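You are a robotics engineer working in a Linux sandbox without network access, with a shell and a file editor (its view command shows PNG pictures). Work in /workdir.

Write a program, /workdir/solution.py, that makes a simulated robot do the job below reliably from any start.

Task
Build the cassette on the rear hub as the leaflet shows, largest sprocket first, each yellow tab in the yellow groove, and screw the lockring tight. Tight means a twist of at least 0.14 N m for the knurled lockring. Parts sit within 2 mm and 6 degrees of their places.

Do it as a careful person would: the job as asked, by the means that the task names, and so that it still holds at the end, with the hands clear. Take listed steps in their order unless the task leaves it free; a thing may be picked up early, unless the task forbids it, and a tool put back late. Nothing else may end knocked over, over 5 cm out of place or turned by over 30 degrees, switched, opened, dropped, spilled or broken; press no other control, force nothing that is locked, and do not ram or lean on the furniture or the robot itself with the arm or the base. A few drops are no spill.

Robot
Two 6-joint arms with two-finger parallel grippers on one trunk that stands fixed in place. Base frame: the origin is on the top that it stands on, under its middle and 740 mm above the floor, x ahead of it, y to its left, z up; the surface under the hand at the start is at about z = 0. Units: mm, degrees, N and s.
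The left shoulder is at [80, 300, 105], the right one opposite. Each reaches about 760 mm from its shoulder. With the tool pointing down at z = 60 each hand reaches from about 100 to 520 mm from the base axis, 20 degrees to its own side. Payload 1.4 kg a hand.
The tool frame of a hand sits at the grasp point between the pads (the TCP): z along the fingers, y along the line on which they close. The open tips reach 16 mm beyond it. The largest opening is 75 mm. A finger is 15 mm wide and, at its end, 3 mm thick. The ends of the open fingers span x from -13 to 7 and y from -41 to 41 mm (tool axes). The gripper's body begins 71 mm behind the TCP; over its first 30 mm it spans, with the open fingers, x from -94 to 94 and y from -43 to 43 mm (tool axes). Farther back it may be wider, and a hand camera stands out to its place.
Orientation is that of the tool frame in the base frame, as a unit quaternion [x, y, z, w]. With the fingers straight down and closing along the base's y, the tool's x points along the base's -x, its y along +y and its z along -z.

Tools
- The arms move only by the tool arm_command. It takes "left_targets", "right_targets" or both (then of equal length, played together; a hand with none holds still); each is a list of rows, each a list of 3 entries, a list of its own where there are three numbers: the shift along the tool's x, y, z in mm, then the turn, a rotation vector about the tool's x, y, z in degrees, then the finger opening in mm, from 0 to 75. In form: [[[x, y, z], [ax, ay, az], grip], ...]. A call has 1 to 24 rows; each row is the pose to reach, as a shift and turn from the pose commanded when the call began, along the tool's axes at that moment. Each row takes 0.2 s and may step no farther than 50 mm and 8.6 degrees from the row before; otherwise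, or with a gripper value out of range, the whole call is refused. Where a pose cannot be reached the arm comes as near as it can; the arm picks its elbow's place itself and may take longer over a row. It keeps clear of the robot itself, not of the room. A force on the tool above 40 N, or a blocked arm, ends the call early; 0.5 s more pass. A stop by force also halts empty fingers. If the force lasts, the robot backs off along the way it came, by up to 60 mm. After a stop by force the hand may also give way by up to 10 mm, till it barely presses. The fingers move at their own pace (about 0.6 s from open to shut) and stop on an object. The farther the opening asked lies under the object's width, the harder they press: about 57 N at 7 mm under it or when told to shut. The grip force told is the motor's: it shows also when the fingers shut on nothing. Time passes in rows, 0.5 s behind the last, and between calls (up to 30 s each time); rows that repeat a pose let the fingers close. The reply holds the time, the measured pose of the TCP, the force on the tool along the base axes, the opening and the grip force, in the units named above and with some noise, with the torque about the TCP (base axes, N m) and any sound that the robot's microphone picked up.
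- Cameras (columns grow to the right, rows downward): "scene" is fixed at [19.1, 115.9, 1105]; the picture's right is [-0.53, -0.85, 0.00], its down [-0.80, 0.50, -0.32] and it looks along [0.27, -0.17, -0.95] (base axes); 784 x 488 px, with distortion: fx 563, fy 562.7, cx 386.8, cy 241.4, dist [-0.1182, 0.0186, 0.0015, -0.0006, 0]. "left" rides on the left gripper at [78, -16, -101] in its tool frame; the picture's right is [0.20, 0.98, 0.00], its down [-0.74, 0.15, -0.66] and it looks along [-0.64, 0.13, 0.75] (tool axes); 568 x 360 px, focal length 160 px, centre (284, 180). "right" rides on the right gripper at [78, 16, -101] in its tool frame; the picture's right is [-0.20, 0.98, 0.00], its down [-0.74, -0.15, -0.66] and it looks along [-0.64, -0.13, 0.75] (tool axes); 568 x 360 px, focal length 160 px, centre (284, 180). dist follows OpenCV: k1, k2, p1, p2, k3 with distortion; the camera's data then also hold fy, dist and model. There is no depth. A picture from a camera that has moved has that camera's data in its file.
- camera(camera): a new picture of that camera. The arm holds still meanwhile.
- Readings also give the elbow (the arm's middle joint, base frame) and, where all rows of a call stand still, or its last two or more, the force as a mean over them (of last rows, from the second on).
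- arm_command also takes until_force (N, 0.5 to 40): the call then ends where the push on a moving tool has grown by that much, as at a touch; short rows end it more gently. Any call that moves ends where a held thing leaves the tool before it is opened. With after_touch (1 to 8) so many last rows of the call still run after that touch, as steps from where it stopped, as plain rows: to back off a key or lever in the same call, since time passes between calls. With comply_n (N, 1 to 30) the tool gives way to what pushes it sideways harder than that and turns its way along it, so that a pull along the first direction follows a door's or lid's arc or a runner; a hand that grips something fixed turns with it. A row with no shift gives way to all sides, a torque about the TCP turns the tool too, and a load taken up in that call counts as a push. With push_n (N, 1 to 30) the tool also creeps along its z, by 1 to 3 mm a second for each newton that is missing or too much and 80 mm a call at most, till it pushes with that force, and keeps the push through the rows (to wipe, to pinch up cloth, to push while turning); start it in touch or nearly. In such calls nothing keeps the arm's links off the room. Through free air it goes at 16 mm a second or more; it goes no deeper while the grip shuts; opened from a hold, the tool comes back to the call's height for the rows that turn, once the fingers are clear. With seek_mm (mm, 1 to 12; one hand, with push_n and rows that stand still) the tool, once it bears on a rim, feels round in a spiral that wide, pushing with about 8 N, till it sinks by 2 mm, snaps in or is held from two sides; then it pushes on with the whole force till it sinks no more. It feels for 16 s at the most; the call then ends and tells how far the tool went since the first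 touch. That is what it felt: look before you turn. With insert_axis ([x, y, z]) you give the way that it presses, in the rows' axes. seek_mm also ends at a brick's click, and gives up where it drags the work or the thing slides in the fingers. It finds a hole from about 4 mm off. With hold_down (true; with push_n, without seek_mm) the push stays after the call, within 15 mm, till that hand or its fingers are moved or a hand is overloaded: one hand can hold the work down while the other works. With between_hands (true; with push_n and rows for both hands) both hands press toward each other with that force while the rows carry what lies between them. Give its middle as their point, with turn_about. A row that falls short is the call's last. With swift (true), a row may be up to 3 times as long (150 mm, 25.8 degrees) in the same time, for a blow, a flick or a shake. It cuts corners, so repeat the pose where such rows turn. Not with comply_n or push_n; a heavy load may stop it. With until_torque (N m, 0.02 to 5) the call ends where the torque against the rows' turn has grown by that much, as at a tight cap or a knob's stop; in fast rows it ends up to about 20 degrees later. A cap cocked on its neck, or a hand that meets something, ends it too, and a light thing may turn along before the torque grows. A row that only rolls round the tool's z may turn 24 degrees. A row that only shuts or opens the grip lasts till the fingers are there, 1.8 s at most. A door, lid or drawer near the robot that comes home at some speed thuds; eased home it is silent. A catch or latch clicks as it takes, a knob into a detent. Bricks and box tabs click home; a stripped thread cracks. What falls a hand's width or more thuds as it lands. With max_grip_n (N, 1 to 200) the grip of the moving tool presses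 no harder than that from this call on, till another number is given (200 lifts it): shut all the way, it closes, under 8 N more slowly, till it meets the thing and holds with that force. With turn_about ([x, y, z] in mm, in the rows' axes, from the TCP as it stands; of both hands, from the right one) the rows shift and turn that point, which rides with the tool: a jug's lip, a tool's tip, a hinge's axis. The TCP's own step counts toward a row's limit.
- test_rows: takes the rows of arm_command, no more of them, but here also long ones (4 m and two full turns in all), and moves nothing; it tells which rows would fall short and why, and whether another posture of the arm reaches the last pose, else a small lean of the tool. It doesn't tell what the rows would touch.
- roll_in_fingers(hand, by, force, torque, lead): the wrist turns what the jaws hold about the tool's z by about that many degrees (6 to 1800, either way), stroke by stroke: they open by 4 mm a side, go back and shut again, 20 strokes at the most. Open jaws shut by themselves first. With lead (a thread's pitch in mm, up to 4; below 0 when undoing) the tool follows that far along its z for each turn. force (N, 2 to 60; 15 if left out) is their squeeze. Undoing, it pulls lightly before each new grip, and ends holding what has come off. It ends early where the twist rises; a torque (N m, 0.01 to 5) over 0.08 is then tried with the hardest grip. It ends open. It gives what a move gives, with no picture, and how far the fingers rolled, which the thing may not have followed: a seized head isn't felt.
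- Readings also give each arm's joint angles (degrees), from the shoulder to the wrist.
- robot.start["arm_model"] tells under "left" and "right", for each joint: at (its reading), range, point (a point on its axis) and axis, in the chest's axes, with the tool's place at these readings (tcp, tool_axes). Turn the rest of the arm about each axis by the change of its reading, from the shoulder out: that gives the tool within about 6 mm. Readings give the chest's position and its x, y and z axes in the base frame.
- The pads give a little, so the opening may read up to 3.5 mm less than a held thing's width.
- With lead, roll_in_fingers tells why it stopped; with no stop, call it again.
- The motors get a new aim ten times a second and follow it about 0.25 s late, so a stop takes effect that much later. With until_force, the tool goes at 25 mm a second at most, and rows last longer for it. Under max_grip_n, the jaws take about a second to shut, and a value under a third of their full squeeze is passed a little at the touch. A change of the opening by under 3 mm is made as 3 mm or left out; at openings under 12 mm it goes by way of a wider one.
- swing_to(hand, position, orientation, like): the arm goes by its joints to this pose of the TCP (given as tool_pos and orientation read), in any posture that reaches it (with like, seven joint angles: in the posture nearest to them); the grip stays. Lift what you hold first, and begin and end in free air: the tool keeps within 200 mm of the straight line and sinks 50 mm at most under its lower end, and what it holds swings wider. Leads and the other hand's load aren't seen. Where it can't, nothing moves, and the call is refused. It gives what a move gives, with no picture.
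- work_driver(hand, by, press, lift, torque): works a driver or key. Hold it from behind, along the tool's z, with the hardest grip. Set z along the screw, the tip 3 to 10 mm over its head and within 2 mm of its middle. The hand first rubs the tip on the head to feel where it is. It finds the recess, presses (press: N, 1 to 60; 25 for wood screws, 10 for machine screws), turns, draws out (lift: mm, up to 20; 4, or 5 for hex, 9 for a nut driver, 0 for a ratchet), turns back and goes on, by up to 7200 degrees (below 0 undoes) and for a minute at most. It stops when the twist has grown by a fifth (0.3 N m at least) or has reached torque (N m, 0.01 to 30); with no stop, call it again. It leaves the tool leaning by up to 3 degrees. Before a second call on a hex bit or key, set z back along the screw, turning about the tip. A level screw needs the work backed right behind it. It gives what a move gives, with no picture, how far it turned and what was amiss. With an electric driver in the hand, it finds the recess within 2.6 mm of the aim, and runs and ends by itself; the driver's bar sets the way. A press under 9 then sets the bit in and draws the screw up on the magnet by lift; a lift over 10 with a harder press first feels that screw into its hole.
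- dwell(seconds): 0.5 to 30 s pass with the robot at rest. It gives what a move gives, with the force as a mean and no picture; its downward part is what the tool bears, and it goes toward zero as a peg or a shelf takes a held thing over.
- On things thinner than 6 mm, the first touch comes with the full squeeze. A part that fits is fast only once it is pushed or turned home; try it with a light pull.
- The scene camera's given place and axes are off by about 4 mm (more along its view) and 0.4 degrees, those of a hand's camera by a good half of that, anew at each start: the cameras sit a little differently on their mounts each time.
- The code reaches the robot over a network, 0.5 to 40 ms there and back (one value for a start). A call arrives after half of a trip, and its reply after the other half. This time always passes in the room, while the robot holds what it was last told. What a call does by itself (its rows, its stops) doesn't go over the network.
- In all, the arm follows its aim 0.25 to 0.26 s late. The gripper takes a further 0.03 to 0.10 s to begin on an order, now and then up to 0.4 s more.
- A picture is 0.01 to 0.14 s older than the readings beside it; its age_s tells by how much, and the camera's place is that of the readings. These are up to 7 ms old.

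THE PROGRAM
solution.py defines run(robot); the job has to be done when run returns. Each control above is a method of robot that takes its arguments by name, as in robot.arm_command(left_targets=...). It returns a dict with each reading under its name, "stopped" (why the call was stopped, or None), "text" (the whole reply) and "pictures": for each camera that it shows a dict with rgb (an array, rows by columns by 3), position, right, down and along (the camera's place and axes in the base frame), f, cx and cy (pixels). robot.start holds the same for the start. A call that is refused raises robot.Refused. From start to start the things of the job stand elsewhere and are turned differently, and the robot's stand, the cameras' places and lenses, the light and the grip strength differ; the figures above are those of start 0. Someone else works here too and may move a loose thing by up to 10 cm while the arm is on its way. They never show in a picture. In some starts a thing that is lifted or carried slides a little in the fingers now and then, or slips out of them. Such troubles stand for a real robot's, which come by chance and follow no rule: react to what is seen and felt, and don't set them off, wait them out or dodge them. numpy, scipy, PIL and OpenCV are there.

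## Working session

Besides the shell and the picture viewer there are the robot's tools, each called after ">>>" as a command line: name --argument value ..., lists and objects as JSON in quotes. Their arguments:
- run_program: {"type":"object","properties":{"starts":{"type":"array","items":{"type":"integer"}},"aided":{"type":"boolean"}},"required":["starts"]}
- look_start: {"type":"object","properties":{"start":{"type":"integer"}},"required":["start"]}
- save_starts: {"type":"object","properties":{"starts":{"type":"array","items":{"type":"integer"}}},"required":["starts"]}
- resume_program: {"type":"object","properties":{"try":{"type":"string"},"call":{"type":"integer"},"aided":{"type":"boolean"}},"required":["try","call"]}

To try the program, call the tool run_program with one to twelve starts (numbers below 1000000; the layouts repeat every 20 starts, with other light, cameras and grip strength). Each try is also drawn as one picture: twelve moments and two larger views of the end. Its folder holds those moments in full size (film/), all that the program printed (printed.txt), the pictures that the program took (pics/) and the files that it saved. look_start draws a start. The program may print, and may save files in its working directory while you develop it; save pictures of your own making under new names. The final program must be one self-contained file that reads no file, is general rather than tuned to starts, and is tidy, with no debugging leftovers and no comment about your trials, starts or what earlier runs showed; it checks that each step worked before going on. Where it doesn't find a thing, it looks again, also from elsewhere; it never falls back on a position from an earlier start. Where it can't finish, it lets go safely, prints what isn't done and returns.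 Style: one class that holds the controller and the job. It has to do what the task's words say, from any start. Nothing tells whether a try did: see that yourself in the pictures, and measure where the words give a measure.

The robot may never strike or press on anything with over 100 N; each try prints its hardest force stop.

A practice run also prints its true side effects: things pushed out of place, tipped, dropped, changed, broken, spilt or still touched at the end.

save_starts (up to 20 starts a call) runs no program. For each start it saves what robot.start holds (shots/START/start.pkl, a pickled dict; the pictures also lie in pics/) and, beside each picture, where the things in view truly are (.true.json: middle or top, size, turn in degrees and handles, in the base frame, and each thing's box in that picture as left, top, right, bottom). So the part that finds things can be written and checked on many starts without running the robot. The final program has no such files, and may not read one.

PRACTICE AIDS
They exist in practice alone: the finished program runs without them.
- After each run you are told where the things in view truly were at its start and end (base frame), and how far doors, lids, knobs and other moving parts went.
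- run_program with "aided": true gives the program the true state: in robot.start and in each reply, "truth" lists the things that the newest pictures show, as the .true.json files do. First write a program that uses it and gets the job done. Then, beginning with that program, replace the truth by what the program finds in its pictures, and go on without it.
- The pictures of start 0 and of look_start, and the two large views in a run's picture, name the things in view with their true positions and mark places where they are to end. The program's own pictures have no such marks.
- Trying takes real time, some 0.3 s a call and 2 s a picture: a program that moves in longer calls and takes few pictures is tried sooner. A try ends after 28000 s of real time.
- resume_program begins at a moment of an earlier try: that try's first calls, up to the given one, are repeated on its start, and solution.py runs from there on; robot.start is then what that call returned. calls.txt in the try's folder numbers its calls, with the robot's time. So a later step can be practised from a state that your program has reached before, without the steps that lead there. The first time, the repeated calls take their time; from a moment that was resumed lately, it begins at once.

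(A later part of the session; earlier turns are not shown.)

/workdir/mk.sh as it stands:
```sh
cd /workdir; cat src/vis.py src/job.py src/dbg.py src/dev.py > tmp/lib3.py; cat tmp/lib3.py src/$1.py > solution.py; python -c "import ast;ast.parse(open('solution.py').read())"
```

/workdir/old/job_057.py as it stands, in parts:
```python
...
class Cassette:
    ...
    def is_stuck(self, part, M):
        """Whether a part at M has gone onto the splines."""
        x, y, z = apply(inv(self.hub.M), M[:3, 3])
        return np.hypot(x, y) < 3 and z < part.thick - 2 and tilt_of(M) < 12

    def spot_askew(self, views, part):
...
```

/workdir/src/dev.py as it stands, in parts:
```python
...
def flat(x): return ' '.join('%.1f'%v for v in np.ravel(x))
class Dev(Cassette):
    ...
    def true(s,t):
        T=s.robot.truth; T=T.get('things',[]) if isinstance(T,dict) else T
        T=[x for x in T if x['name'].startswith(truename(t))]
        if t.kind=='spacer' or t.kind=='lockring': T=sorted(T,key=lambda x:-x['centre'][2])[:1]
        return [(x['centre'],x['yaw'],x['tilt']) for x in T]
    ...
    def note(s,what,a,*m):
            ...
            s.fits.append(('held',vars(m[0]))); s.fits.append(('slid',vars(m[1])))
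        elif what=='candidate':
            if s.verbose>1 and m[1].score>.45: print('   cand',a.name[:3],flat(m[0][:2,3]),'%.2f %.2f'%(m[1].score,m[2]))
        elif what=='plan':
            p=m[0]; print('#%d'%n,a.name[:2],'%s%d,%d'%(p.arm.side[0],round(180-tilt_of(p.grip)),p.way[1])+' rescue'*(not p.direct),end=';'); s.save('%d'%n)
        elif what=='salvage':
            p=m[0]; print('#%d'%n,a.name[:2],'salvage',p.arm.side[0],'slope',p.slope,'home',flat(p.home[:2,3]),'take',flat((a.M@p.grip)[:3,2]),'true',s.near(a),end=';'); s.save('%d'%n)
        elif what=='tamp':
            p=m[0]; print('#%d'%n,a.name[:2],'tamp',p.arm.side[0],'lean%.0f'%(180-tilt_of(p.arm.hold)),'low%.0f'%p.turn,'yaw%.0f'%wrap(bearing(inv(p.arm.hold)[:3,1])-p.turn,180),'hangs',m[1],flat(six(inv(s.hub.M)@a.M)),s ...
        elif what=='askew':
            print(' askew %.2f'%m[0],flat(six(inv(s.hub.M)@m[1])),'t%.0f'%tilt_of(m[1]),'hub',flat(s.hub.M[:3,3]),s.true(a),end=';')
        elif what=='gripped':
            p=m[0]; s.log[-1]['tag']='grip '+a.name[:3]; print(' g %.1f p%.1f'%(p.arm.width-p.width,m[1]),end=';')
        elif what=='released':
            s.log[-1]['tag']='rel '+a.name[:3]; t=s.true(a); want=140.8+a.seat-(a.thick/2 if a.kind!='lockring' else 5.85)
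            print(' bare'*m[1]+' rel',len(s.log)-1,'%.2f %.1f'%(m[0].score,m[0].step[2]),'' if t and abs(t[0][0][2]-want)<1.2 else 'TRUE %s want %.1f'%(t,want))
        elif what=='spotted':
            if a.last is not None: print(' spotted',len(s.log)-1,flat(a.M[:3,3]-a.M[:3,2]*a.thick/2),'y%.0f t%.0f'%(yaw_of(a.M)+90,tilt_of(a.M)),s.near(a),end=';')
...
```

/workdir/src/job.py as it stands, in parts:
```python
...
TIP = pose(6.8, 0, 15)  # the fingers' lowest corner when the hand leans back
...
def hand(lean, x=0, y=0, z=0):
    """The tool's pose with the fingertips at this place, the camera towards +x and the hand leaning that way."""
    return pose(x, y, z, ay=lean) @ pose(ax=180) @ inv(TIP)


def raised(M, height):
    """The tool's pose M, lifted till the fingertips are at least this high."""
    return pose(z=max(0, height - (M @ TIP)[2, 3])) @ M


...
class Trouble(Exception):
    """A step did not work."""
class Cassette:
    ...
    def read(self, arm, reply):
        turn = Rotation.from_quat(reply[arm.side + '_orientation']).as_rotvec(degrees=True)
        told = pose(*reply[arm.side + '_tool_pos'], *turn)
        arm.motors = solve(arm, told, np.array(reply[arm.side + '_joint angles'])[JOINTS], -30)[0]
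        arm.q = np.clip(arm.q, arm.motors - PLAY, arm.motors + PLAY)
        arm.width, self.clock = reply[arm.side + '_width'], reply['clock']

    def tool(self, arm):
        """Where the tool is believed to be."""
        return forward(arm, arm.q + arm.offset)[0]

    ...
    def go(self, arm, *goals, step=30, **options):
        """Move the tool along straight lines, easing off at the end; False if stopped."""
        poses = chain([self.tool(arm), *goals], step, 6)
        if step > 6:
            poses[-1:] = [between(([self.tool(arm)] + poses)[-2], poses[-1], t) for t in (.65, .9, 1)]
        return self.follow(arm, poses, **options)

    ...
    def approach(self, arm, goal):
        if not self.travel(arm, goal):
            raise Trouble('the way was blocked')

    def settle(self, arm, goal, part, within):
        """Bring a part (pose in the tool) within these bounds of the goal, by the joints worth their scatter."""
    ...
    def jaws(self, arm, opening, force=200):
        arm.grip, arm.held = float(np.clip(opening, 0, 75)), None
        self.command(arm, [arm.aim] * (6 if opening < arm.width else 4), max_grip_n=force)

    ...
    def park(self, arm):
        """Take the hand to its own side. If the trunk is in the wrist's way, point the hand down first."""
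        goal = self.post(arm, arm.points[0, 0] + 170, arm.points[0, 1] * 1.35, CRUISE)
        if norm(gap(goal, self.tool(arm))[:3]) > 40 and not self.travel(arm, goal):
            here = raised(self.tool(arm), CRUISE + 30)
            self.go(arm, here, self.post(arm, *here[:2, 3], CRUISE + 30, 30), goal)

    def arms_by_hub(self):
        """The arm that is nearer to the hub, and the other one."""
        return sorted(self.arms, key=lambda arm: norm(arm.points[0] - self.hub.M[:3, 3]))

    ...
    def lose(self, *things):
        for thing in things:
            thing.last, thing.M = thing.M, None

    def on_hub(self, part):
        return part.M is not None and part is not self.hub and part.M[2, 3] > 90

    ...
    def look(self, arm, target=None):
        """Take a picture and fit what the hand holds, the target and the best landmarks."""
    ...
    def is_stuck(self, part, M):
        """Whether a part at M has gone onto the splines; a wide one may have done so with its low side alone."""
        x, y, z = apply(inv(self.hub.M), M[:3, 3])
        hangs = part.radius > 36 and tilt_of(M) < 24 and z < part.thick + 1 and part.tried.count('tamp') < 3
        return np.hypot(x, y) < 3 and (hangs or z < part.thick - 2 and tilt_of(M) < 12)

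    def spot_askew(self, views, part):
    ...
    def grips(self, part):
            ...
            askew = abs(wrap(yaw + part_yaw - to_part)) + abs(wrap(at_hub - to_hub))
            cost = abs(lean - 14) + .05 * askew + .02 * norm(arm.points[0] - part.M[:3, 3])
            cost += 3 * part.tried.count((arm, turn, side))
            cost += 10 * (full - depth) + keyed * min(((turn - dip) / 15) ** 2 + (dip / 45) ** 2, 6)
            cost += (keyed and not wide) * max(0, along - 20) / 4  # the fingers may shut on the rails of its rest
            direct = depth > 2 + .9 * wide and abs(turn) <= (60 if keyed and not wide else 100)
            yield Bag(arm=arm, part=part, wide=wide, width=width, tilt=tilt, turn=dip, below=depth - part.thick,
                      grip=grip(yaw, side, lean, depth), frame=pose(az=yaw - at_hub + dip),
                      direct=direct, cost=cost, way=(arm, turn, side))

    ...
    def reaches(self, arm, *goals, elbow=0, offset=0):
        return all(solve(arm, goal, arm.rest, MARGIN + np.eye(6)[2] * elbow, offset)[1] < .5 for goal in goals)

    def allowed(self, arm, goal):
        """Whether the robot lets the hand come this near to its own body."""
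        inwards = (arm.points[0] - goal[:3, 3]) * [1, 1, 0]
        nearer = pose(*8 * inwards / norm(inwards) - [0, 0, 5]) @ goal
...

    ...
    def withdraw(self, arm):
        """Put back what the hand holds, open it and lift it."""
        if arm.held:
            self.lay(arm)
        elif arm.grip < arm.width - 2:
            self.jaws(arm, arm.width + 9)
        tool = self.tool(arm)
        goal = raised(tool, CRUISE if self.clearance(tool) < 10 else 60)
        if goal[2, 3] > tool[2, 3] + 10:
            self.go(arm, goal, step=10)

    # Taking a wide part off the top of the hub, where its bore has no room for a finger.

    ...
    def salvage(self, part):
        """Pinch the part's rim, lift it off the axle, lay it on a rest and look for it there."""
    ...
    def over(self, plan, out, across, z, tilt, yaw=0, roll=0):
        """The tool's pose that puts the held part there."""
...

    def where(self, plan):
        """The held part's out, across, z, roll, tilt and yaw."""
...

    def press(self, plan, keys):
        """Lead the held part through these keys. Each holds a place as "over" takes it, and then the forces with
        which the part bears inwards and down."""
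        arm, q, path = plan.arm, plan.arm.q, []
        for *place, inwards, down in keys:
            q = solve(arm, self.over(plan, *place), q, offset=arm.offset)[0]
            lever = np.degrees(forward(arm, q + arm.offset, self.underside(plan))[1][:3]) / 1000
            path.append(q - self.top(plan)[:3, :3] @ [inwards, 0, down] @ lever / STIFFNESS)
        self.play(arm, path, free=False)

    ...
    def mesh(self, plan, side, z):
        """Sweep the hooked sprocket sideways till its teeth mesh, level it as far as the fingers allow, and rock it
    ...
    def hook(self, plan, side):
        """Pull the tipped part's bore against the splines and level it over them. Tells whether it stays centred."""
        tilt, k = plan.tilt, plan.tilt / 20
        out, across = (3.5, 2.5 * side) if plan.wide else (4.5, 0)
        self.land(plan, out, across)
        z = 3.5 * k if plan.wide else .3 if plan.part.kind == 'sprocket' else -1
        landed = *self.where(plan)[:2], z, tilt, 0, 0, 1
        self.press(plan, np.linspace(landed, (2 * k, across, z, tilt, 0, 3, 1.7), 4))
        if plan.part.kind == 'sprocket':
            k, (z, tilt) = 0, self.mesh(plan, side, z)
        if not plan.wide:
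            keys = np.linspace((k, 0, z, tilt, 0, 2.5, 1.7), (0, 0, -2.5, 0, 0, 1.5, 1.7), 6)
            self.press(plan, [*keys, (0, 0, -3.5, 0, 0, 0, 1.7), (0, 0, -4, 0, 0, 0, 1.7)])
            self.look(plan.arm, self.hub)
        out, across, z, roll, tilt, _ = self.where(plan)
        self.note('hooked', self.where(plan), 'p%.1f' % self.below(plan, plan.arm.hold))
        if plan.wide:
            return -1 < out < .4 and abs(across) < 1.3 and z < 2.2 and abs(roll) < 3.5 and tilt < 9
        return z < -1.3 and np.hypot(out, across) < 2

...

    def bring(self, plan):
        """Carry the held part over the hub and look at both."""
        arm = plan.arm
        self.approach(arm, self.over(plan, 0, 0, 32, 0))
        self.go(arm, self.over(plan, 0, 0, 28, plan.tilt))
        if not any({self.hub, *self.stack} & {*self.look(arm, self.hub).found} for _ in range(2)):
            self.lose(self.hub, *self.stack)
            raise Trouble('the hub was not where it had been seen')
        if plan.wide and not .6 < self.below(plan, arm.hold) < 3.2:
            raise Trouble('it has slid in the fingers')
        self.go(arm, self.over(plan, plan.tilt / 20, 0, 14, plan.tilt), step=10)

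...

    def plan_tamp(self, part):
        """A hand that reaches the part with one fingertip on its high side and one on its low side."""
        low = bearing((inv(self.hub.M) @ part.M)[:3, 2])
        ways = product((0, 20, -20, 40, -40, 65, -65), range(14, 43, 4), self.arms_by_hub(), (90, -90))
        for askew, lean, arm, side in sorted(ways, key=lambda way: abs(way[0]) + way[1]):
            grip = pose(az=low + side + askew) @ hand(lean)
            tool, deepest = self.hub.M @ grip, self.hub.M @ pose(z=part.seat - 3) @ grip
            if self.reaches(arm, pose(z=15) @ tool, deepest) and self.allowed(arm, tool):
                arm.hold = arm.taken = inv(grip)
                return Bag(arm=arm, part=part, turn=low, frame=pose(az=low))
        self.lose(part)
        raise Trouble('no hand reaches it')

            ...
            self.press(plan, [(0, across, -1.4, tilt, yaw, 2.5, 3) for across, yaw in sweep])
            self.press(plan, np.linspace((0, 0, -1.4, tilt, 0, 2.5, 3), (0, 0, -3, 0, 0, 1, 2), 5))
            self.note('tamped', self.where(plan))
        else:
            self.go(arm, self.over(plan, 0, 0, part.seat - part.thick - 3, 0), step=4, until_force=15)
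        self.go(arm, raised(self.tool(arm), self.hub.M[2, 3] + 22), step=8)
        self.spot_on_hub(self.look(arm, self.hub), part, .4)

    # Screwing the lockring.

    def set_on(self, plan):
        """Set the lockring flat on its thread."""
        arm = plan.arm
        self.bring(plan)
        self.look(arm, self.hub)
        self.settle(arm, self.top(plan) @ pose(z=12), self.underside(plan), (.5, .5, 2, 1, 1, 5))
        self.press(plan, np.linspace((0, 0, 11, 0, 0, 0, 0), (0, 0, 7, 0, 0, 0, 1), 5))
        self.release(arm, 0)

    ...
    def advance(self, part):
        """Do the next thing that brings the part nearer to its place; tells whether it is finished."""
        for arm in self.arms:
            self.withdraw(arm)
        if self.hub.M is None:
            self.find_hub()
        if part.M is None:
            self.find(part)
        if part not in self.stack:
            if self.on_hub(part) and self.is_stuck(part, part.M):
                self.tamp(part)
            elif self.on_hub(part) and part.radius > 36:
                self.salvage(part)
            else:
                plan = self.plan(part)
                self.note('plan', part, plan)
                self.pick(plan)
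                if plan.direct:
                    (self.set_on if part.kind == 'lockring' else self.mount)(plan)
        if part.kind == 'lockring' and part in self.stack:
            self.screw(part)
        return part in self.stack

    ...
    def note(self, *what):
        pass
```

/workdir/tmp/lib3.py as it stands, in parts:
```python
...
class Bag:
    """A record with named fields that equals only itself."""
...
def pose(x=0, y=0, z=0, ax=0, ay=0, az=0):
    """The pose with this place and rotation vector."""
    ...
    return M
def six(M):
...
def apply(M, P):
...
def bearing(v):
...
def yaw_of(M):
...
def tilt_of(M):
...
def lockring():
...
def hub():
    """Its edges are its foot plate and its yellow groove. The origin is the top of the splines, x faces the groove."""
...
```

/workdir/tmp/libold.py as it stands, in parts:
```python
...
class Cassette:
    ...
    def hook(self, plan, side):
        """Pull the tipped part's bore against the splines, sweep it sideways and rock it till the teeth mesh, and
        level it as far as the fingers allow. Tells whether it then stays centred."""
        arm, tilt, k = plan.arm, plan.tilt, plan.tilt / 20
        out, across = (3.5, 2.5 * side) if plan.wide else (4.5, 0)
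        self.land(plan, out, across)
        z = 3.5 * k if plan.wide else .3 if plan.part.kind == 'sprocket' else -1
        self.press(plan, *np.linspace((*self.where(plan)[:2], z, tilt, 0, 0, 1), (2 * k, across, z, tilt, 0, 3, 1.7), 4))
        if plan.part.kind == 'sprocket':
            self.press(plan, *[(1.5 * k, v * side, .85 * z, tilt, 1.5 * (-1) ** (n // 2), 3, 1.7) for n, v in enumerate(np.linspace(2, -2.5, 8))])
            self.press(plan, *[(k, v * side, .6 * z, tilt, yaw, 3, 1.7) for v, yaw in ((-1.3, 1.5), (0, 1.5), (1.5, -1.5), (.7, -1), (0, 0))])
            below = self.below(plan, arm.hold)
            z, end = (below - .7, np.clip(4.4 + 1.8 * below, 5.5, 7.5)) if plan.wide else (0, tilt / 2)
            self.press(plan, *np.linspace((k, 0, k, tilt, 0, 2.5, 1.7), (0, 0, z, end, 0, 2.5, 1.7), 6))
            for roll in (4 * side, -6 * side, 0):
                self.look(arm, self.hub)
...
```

View /workdir/tmp/a.png

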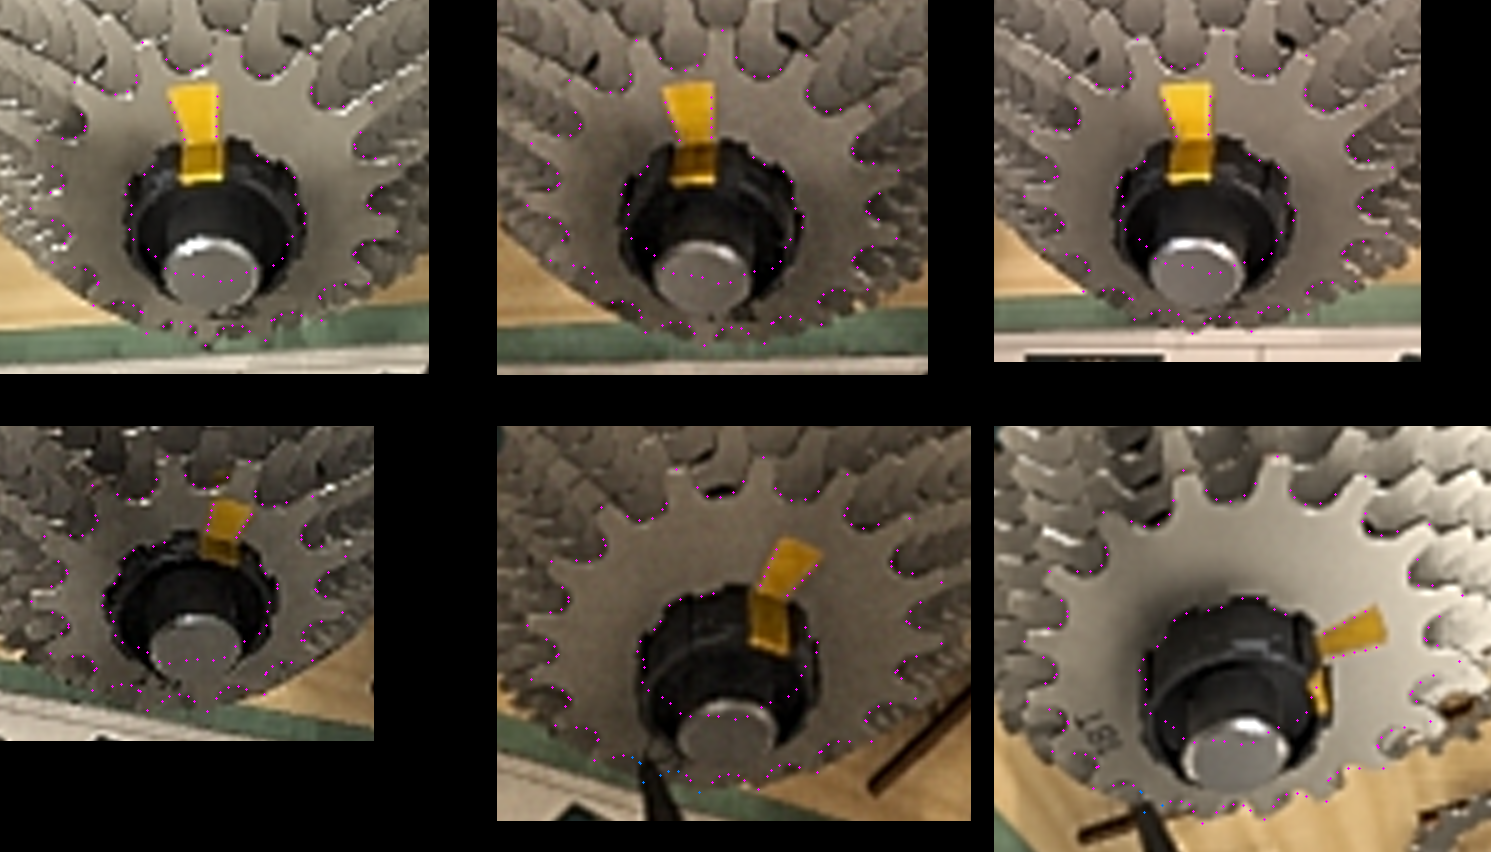

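```bash
cd /workdir && python - <<'E'
s=open('src/job.py').read()
def rep(a,b,n=1):
    global s
    assert s.count(a)==n,(s.count(a),a)
    s=s.replace(a,b)
rep('''        """Whether a part at M has gone onto the splines; a wide one may have done so with its low side alone."""
        x, y, z = apply(inv(self.hub.M), M[:3, 3])
        hangs = part.radius > 36 and tilt_of(M) < 24 and z < part.thick + 1 and part.tried.count('tamp') < 3
        return np.hypot(x, y) < 3 and (hangs or z < part.thick - 2 and tilt_of(M) < 12)
''','''        """Whether a part at M has gone onto the splines."""
        x, y, z = apply(inv(self.hub.M), M[:3, 3])
        return np.hypot(x, y) < 3 and z < part.thick - 2 and tilt_of(M) < 12
''')
rep("direct=direct, cost=cost, way=(arm, turn, side))","direct=direct, cost=cost, way=(arm, turn, side), load=1.7)")
a=s.index("    def press(self, plan, keys):"); b=s.index("    def bring(self, plan):")
t=s[a:b].replace(', 1.7)',', 1)').replace('(*self.where(plan)[:2], z, tilt, 0, 0, 1)','XX')
assert "landed = *self.where(plan)[:2], z, tilt, 0, 0, 1\n" in t
t=t.replace("landed = *self.where(plan)[:2], z, tilt, 0, 0, 1\n","landed = *self.where(plan)[:2], z, tilt, 0, 0, .6\n")
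t=t.replace('''Each holds a place as "over" takes it, and then the forces with
        which the part bears inwards and down."""''','''Each holds a place as "over" takes it, the force with which the
        part bears inwards, and the share of the plan's load with which it bears down."""''').replace("[inwards, 0, down] @","[inwards, 0, down * plan.load] @")
s=s[:a]+t+s[b:]
rep("(0, 0, 7, 0, 0, 0, 1), 5))","(0, 0, 7, 0, 0, 0, .6), 5))")
a=s.index("    def plan_tamp(self, part):"); b=s.index("    # Screwing the lockring.")
s=s[:a]+'''    # Helping a part that has not gone down.

    def touch(self, part, tilt):
        """Bring the open fingertips over a part on the hub, one over its high side and one over its low side.
        Tells a plan that takes them for the part's hold, and the part's place as "over" takes it."""
        low = bearing((inv(self.hub.M) @ part.M)[:3, 2])
        out, across, _, _, _, yaw = six(inv(self.hub.M @ pose(az=low)) @ part.M @ pose(az=low)) * (tilt > 0)
        ways = product((0, 20, -20, 40, -40, 65, -65), range(14, 43, 4), self.arms_by_hub(), (90, -90))
        part.tried.append('touch')
        self.lose(part)
        for askew, lean, arm, side in sorted(ways, key=lambda way: abs(way[0]) + way[1]):
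            plan = Bag(arm=arm, part=part, wide=True, width=50 if part.radius > 30 else 38, tilt=tilt, turn=low,
                       frame=pose(az=low), load=4)
            arm.hold = arm.taken = inv(pose(az=low + side + askew) @ hand(lean))
            goals = self.over(plan, out, across, 22, tilt, yaw), self.over(plan, 0, 0, -3 if tilt else part.seat, 0)
            if self.reaches(arm, *goals) and self.allowed(arm, goals[1]):
                break
        else:
            raise Trouble('no hand reaches it')
        self.note('tamp', part, plan, tilt)
        self.park(self.arms[arm is self.arms[0]])
        arm.grip = plan.width
        self.approach(arm, self.over(plan, out, across, 22 + tilt / 2, tilt, yaw))
        self.look(arm, self.hub)
        self.go(arm, self.over(plan, out, across, 8 + tilt / 2, tilt, yaw), step=4)
        self.look(arm, self.hub)
        return plan, (out, across, yaw)

    def tamp(self, part):
        """Push a part that is stuck on the splines down to its place."""
        plan, _ = self.touch(part, 0)
        self.settle(plan.arm, self.over(plan, 0, 0, 5, 0) @ TIP, TIP, (1, 1, 2, 2, 2, 4))
        self.go(plan.arm, self.over(plan, 0, 0, part.seat - part.thick - 3, 0), step=4, until_force=15)
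        self.inspect(plan.arm, part, 22)

    def coax(self, part):
        """Press a wide part that hangs on top of the splines against them, draw it to their middle and mesh it."""
        plan, (out, across, yaw) = self.touch(part, 14)
        keys = (out, across, 12, 14, yaw, 0, 0), (out, across, 0, 14, yaw, 0, 1), (1.5, 2, 0, 14, 0, 3, 1)
        self.press(plan, np.linspace(*keys[:2], 6))
        self.note('pinned', self.where(plan))
        self.press(plan, np.linspace(*keys[1:], 5))
        self.note('drawn', self.where(plan))
        z, tilt = self.mesh(plan, 1, 0)
        self.press(plan, np.linspace((0, 0, z, tilt, 0, 2.5, 1), (0, 0, -3, 0, 0, 0, .5), 5))
        self.note('coaxed', self.where(plan))
        self.inspect(plan.arm, part, 22)

'''+s[b:]
rep('''        self.jaws(arm, arm.width + 9)
        self.go(arm, raised(self.tool(arm), self.hub.M[2, 3] + height), step=8)
        part.last = self.hub.M
''','''        self.jaws(arm, arm.width + 9)
        self.inspect(arm, part, height)

    def inspect(self, arm, part, height):
        self.go(arm, raised(self.tool(arm), self.hub.M[2, 3] + height), step=8)
        part.last = self.hub.M
''')
rep('''            elif self.on_hub(part) and part.radius > 36:
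                self.salvage(part)
''','''            elif self.on_hub(part) and part.radius > 36:
                near = norm((part.M - self.hub.M)[:2, 3]) < 9 and abs(yaw_of(inv(self.hub.M) @ part.M)) < 20
                (self.coax if near and part.tried.count('touch') < 2 else self.salvage)(part)
''')
open('src/job.py','w').write(s)
s=open('src/dev.py').read()
rep("flat(six(inv(s.hub.M)@a.M)),s.true(a),end=';')\n        elif what=='askew'","flat(six(inv(s.hub.M)@a.last)),s.true(a),end=';')\n        elif what=='askew'")
open('src/dev.py','w').write(s)
E
sed -n '/def press/,/def unhook/p' src/job.py; sh mk.sh y2; python tmp/mock.py 2>&1 | sed -n '1,8p;$p' | cut -c1-250; sh mk.sh y16
```

```text
    def press(self, plan, keys):
        """Lead the held part through these keys. Each holds a place as "over" takes it, the force with which the
        part bears inwards, and the share of the plan's load with which it bears down."""
        arm, q, path = plan.arm, plan.arm.q, []
        for *place, inwards, down in keys:
            q = solve(arm, self.over(plan, *place), q, offset=arm.offset)[0]
            lever = np.degrees(forward(arm, q + arm.offset, self.underside(plan))[1][:3]) / 1000
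            path.append(q - self.top(plan)[:3, :3] @ [inwards, 0, down * plan.load] @ lever / STIFFNESS)
        self.play(arm, path, free=False)

    def land(self, plan, out, across):
        """Lower the tipped part here by the shoulder alone, till the low side of its bore is beside the splines."""
        arm, low = plan.arm, plan.tilt / 8 * plan.wide
        q = solve(arm, self.over(plan, out, across, plan.tilt / 5, plan.tilt), arm.q, offset=arm.offset)[0] + arm.offset
        lift = np.eye(6)[1] / forward(arm, q, self.underside(plan))[1][2, 1]
        start = forward(arm, q + 4 * lift, self.underside(plan))[0]
        self.go(arm, start @ inv(self.underside(plan)), step=4)
        self.look(arm, self.hub)
        self.settle(arm, start, self.underside(plan), (1, .8, 2, 2, 2, 1))
        for extra in (0, 1.5, 3):
            z = self.where(plan)[2]
            if z > low + 1.8:
                self.play(arm, [arm.q - lift * (z - low + extra) * n / 4 for n in range(1, 5)], free=False)

    def mesh(self, plan, side, z):
        """Sweep the hooked sprocket sideways till its teeth mesh, level it as far as the fingers allow, and rock it
        if it is not centred then. Tells the height and the tilt that it is left at."""
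        arm, tilt, k = plan.arm, plan.tilt, plan.tilt / 20
        sweep = zip(np.linspace(2, -2.5, 8), (1.5, 1.5, -1.5, -1.5) * 2)
        self.press(plan, [(1.5 * k, across * side, .85 * z, tilt, yaw, 3, 1) for across, yaw in sweep])
        sweep = (-1.3, 1.5), (0, 1.5), (1.5, -1.5), (.7, -1), (0, 0)
        self.press(plan, [(k, across * side, .6 * z, tilt, yaw, 3, 1) for across, yaw in sweep])
        below = self.below(plan, arm.hold)
        z, end = (below - .7, np.clip(4.4 + 1.8 * below, 5.5, 7.5)) if plan.wide else (0, tilt / 2)
        self.press(plan, np.linspace((k, 0, k, tilt, 0, 2.5, 1), (0, 0, z, end, 0, 2.5, 1), 6))
        for roll in (4, -6, 0):
            self.look(arm, self.hub)
            self.note('level', self.where(plan)[:5])
            out, across, _, askew, *_ = self.where(plan)
            doubtful = plan.wide and roll > 0 and out > -2.5 and (out < -.6 or abs(across) > .7 or abs(askew) > 1.5)
            if out < .4 and not doubtful or not roll:
                break
            rolls = roll * side * np.array([.5, 1, 1, .5, 0, -.5, -1, -1, -.5, 0, .15, 0])
            self.press(plan, [(0, 0, z + abs(r) / 4, end, 0, r, 2.5, 1) for r in rolls])
        return z, end

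    def hook(self, plan, side):
        """Pull the tipped part's bore against the splines and level it over them. Tells whether it stays centred."""
        tilt, k = plan.tilt, plan.tilt / 20
        out, across = (3.5, 2.5 * side) if plan.wide else (4.5, 0)
        self.land(plan, out, across)
        z = 3.5 * k if plan.wide else .3 if plan.part.kind == 'sprocket' else -1
        landed = *self.where(plan)[:2], z, tilt, 0, 0, .6
        self.press(plan, np.linspace(landed, (2 * k, across, z, tilt, 0, 3, 1), 4))
        if plan.part.kind == 'sprocket':
            k, (z, tilt) = 0, self.mesh(plan, side, z)
        if not plan.wide:
            keys = np.linspace((k, 0, z, tilt, 0, 2.5, 1), (0, 0, -2.5, 0, 0, 1.5, 1), 6)
            self.press(plan, [*keys, (0, 0, -3.5, 0, 0, 0, 1), (0, 0, -4, 0, 0, 0, 1)])
            self.look(plan.arm, self.hub)
        out, across, z, roll, tilt, _ = self.where(plan)
        self.note('hooked', self.where(plan), 'p%.1f' % self.below(plan, plan.arm.hold))
        if plan.wide:
            return -1 < out < .4 and abs(across) < 1.3 and z < 2.2 and abs(roll) < 3.5 and tilt < 9
        return z < -1.3 and np.hypot(out, across) < 2

    def unhook(self, plan):
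#10 28 l16,20; g -1.0 p1.5; level -12.2 -2.0 -1.7 -0.3 8.9; hooked -12.2 -2.0 -1.7 -0.3 8.9 0.6 p1.5;
51 s: the 28-tooth sprocket is in its place.
#42 sp l14,-10; g -1.0 p1.9; hooked 1.1 -0.0 -9.5 -0.0 -1.0 0.0 p1.9;#72 sp tamp r lean22 low0 yaw0 hangs 0 0.0 0.0 -9.0 0.0 0.0 0.0 [];
108 s: the spacer is in its place.
#85 26 r14,-20; g -1.0 p1.4; level -10.8 2.6 -3.5 0.9 8.5; hooked -10.8 2.6 -3.5 0.9 8.5 -1.0 p1.4;
143 s: the 26-tooth sprocket is in its place.
#113 sp l14,-40; g -1.0 p1.9; hooked 1.2 -0.1 -9.6 0.0 -1.0 0.0 p1.9;
182 s: the spacer is in its place.
DONE 690
```

>>> resume_program --try "057_start218" --call 443 --aided true

```text
start 218: the program ran to its end; ended at 809 s after 131 calls; force stops 0; side effects: none; picture: runs/062_start218/film.png
truly, at the start (base frame, mm): twenty eight tooth sprocket middle [375.0, 285.0, 17.0], turned -82.0 degrees; cassette spacer middle [176.0, 194.0, 17.0], turned -90.0 degrees; twenty six tooth sprocket middle [378.0, -348.0, 17.0], turned -104.0 degrees; cassette spacer middle [176.0, 119.0, 17.0], turned -90.0 degrees; twenty four tooth sprocket middle [385.0, 140.0, 17.0], turned -85.0 degrees; cassette spacer middle [176.0, 44.0, 17.0], turned -90.0 degrees; twenty two tooth sprocket middle [388.0, -210.0, 17.0], turned -73.0 degrees; cassette spacer middle [176.0, -31.0, 17.0], turned -90.0 degrees; twenty tooth sprocket middle [235.0, 300.0, 17.0], turned -99.0 degrees; cassette spacer middle [176.0, -106.0, 17.0], turned -90.0 degrees; eighteen tooth sprocket middle [245.0, -365.0, 17.0], turned -78.0 degrees; cassette spacer middle [176.0, -181.0, 17.0], turned -90.0 degrees; sixteen tooth sprocket middle [260.0, 185.0, 17.0], turned -96.0 degrees; cassette spacer middle [176.0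, -256.0, 17.0], turned -90.0 degrees; fourteen tooth sprocket middle [270.0, -258.0, 17.0], turned -106.0 degrees; twelve tooth sprocket middle [270.0, 92.0, 18.0], turned -80.0 degrees
truly, at the end (base frame, mm): twenty eight tooth sprocket middle [301.0, -30.0, 106.0], turned -90.0 degrees; twenty six tooth sprocket middle [301.0, -30.0, 110.0], turned -90.0 degrees; twenty four tooth sprocket middle [301.0, -30.0, 115.0], turned -90.0 degrees; twenty two tooth sprocket middle [301.0, -30.0, 119.0], turned -90.0 degrees; twenty tooth sprocket middle [301.0, -30.0, 123.0], turned -90.0 degrees; eighteen tooth sprocket middle [301.0, -27.0, 141.0], turned -89.0 degrees; cassette spacer middle [176.0, -181.0, 17.0], turned -90.0 degrees; sixteen tooth sprocket middle [260.0, 185.0, 17.0], turned -96.0 degrees; cassette spacer middle [176.0, -256.0, 17.0], turned -90.0 degrees; fourteen tooth sprocket middle [270.0, -258.0, 17.0], turned -106.0 degrees; twelve tooth sprocket middle [270.0, 93.0, 18.0], turned -80.0 degrees; knurled lockring middle [239.0, -131.0, 15.0], turned 16.0 degrees; rear hub middle [301.0, -30.0, 79.0], turned -90.0 degrees; cassette board middle [300.0, -30.0, 8.0], turned -90.0 degrees; cassette leaflet middle [581.0, -57.0, 133.0], turned -90.0 degrees
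 RuntimeError('too many calls')
                      ^^^^^^^^^^^^^^^^^^^^^^^^^^^^^^^^^^^^
RuntimeError: too many calls
```

```bash
cd /workdir && tail -n +2 runs/062_start218/log.txt | cut -c1-900
```

```text
 resync -0.0 0.6 -0.3 0.5 0.1 -0.1; resync -0.1 0.7 0.2 -0.4 -0.3 -0.3; spotted 1 297.4 -37.8 80.2 y268 t0 [('301.0 -30.0 79.0', -90.0, 0)]; rel 2 0.17 4.0 TRUE [([302.0, -27.0, 141.0], -90.0, 18)] want 127.5
 other 0.84 -1.0 -3.0 2.0 15.9 -4.1 0.2; rel 3 0.06 6.5 TRUE [([302.0, -27.0, 141.0], -90.0, 18)] want 127.5
 other 0.53 -1.7 -3.5 0.3 16.8 -3.0 -1.1; rel 4 0.17 6.1 TRUE [([302.0, -27.0, 141.0], -90.0, 18)] want 127.5
 other 0.83 -0.6 -3.5 2.1 16.5 -4.8 -0.6; askew 0.82 0.0 4.4 1.2 15.7 -4.3 -0.6 t16 hub 306.0 -28.4 140.8 [([302.0, -27.0, 141.0], -90.0, 18)];#21 18 tamp l lean14 low-106 yaw0 hangs 14 0.0 4.4 1.2 15.7 -4.3 -0.6 [([302.0, -27.0, 141.0], -90.0, 18)]; pinned -1.5 -0.3 0.2 -0.0 13.3 -0.4; drawn -4.7 2.0 1.0 -1.0 14.7 -0.7; level -3.3 -1.6 0.6 -0.7 6.2; coaxed -1.0 -3.6 0.9 -1.5 0.6 -0.1; rel 8 -0.05 -1.9 TRUE [([302.0, -28.0, 141.0], -90.0, 4)] want 127.5
 other 0.70 -0.5 -2.1 2.2 4.6 -3.9 0.0; rel 9 0.17 9.7 TRUE [([302.0, -28.0, 141.0], -90.0, 4)] want 127.5
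 other 0.78 -1.9 -1.9 1.1 2.9 -2.8 0.2; rel 10 -0.07 -1.6 TRUE [([302.0, -28.0, 141.0], -90.0, 4)] want 127.5
 other 0.65 -1.1 -1.0 3.6 3.8 -1.4 -0.3; rel 11 0.18 9.5 TRUE [([302.0, -28.0, 141.0], -90.0, 4)] want 127.5
 other 0.76 -1.4 -2.2 1.1 3.6 -4.0 -0.2; askew 0.77 0.3 -1.1 2.0 3.0 -3.5 -0.0 t5 hub 306.5 -26.7 140.8 [([302.0, -28.0, 141.0], -90.0, 4)];#48 18 tamp l lean14 low-139 yaw0 hangs 14 0.3 -1.1 2.0 3.0 -3.5 -0.0 [([302.0, -28.0, 141.0], -90.0, 4)]; pinned 2.3 2.6 -1.1 0.1 13.4 -0.0; drawn -0.7 3.1 -1.4 0.2 13.6 -0.3; level -3.6 3.5 -0.2 0.1 6.1; coaxed -0.8 3.4 -0.2 0.1 0.3 0.2; rel 15 0.48 8.4 TRUE [([301.0, -28.0, 141.0], -89.0, 4)] want 127.5
 other 0.65 0.1 -1.9 0.3 4.1 0.9 1.1; rel 16 0.94 11.0 TRUE [([301.0, -28.0, 141.0], -89.0, 4)] want 127.5
#66 18 tamp r lean14 low-68 yaw0 hangs 0 -0.7 -1.4 -1.4 1.4 0.6 1.4 [([301.0, -28.0, 141.0], -89.0, 4)]; rel 19 -0.03 -3.0 TRUE [([301.0, -28.0, 141.0], -89.0, 4)] want 127.5
 other 0.62 0.4 -2.3 1.2 4.5 1.0 0.8; rel 20 0.93 10.8 TRUE [([301.0, -28.0, 141.0], -89.0, 4)] want 127.5
#79 18 tamp r lean14 low-70 yaw0 hangs 0 -0.7 -1.5 -1.6 1.4 0.5 1.0 [([301.0, -28.0, 141.0], -89.0, 4)]; rel 23 -0.02 -4.3 TRUE [([301.0, -28.0, 141.0], -89.0, 5)] want 127.5
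 other 0.72 0.9 -2.2 1.7 4.1 0.4 1.0; rel 24 0.93 10.8 TRUE [([301.0, -28.0, 141.0], -89.0, 5)] want 127.5
#94 18 tamp r lean14 low-69 yaw0 hangs 0 -0.7 -1.5 -1.6 1.5 0.6 1.5 [([301.0, -28.0, 141.0], -89.0, 5)]; rel 27 0.52 8.3 TRUE [([301.0, -28.0, 141.0], -89.0, 5)] want 127.5
 other 0.76 1.1 -2.2 1.9 4.7 -0.0 1.0; rel 28 0.60 8.5 TRUE [([301.0, -28.0, 141.0], -89.0, 5)] want 127.5
 other 0.81 0.8 -2.3 2.7 4.3 -0.4 0.9; rel 29 -0.03 -2.3 TRUE [([301.0, -28.0, 141.0], -89.0, 5)] want 127.5
 other 0.68 0.2 -1.6 3.5 3.6 -1.9 1.9; rel 30 0.68 9.0 TRUE [([301.0, -28.0, 141.0], -89.0, 5)] want 127.5
#116 18 tamp r lean14 low-54 yaw0 hangs 0 -0.7 -0.4 -3.4 0.8 0.5 0.9 [([301.0, -28.0, 141.0], -89.0, 5)]; rel 33 0.02 -3.9 TRUE [([301.0, -27.0, 141.0], -89.0, 5)] want 127.5
 other 0.55 1.1 -2.2 1.9 5.4 0.5 1.3; rel 34 0.95 10.7 TRUE [([301.0, -27.0, 141.0], -89.0, 5)] want 127.5
#130 18 tamp r lean14 low-76 yaw0 hangs 0 -0.7 -1.6 -1.7 1.6 0.4 1.4 [([301.0, -27.0, 141.0], -89.0, 5)];Traceback (most recent call last):
  File "solution.py", line 1547, in logged
    try: yield
         ^^^^^
  File "solution.py", line 1568, in run
    c.find_hub(); p=c.parts[n]; p.last=c.hub.M; print('ok' if c.install(p) else 'FAILED')
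                                                              ~~~~~~~~~^^^
  File "solution.py", line 1407, in install
    return any(self.clock < deadline and self.attempt(self.advance, part) for _ in range(14))
  File "solution.py", line 1407, in <genexpr>
    return any(self.clock < deadline and self.attempt(self.advance, part) for _ in range(14))
                                         ~~~~~~~~~~~~^^^^^^^^^^^^^^^^^^^^
  File "solution.py", line 1397, in attempt
    return step(item)
  File "solution.py", line 1375, in advance
    self.tamp(part)
    ~~~~~~~~~^^^^^^
  File "solution.py", line 1276, in tamp
    plan, _ = self.touch(part, 0)
              ~~~~~~~~~~^^^^^^^^^
  File "solution.py", line 1268, in touch
    self.approach(arm, self.over(plan, out, across, 22 + tilt / 2, tilt, yaw))
    ~~~~~~~~~~~~~^^^^^^^^^^^^^^^^^^^^^^^^^^^^^^^^^^^^^^^^^^^^^^^^^^^^^^^^^^^^^
  File "solution.py", line 557, in approach
    if not self.travel(arm, goal):
           ~~~~~~~~~~~^^^^^^^^^^^
  File "solution.py", line 554, in travel
    return self.go(arm, *(raised(M, low if direct else CRUISE) for M in (here, goal)), goal)
           ~~~~~~~^^^^^^^^^^^^^^^^^^^^^^^^^^^^^^^^^^^^^^^^^^^^^^^^^^^^^^^^^^^^^^^^^^^^^^^^^^
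  File "solution.py", line 547, in go
    return self.follow(arm, poses, **options)
           ~~~~~~~~~~~^^^^^^^^^^^^^^^^^^^^^^^
  File "solution.py", line 540, in follow
    return self.play(arm, path[1:], **options)
           ~~~~~~~~~^^^^^^^^^^^^^^^^^^^^^^^^^^
  File "solution.py", line 522, in play
    if not self.command(arm, aims[k:k + 24], **options):
           ~~~~~~~~~~~~^^^^^^^^^^^^^^^^^^^^^^^^^^^^^^^^
  File "solution.py", line 1476, in command
    q=arm.motors; r=super().command(arm,aims,**o); s.moves.append((s.robot.n,arm.side,q,np.array(aims),arm.motors,arm.width,s.robot.last[arm.side+'_ft_force'],np.array(s.robot.last[arm.side+'_wrist_torque']))); return r
                    ~~~~~~~~~~~~~~~^^^^^^^^^^^^^^
  File "solution.py", line 491, in command
    before, reply = arm.q, self.robot.arm_command(**targets(arm, aims, arm.grip), **options)
                           ~~~~~~~~~~~~~~~~~~~~~~^^^^^^^^^^^^^^^^^^^^^^^^^^^^^^^^^^^^^^^^^^^
  File "solution.py", line 1455, in g
    if s.n>CAP_CALLS: raise RuntimeError('too many calls')
                      ^^^^^^^^^^^^^^^^^^^^^^^^^^^^^^^^^^^^
RuntimeError: too many calls
```

```bash
cd /workdir; wc -l src/*.py; cat final.sh mk.sh
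```

```text
   178 src/arm.py
    21 src/dbg.py
   105 src/dev.py
    13 src/hook.py
  1073 src/job.py
   352 src/vis.py
    27 src/x1.py
    23 src/x10.py
    18 src/x11.py
    16 src/x2.py
    18 src/x3.py
    29 src/x4.py
    18 src/x5.py
    22 src/x6.py
    25 src/x7.py
    20 src/x8.py
    23 src/x9.py
    63 src/xlib.py
     8 src/y1.py
    11 src/y10.py
    26 src/y11.py
    19 src/y12.py
    44 src/y13.py
    29 src/y14.py
    19 src/y15.py
    18 src/y16.py
     5 src/y2.py
    19 src/y3.py
    17 src/y4.py
    19 src/y5.py
    16 src/y6.py
    31 src/y7.py
    15 src/y8.py
    41 src/y9.py
  2381 total
cd /workdir; python - <<'PY'
import re
s=open('src/vis.py').read()+open('src/job.py').read()
s=s[:s.index('\n    def note(self')]
s=re.sub(r'(?m)^ *self\.note\(.*\n','',s)
s=s.replace('self.parts[len(self.stack):]','self.parts')
s+='\n\ndef run(robot):\n    Cassette(robot).build()\n'
assert 'note' not in s
compile(s,'solution.py','exec'); open('solution.py','w').write(s)
PY
cd /workdir; cat src/vis.py src/job.py src/dbg.py src/dev.py > tmp/lib3.py; cat tmp/lib3.py src/$1.py > solution.py; python -c "import ast;ast.parse(open('solution.py').read())"
```

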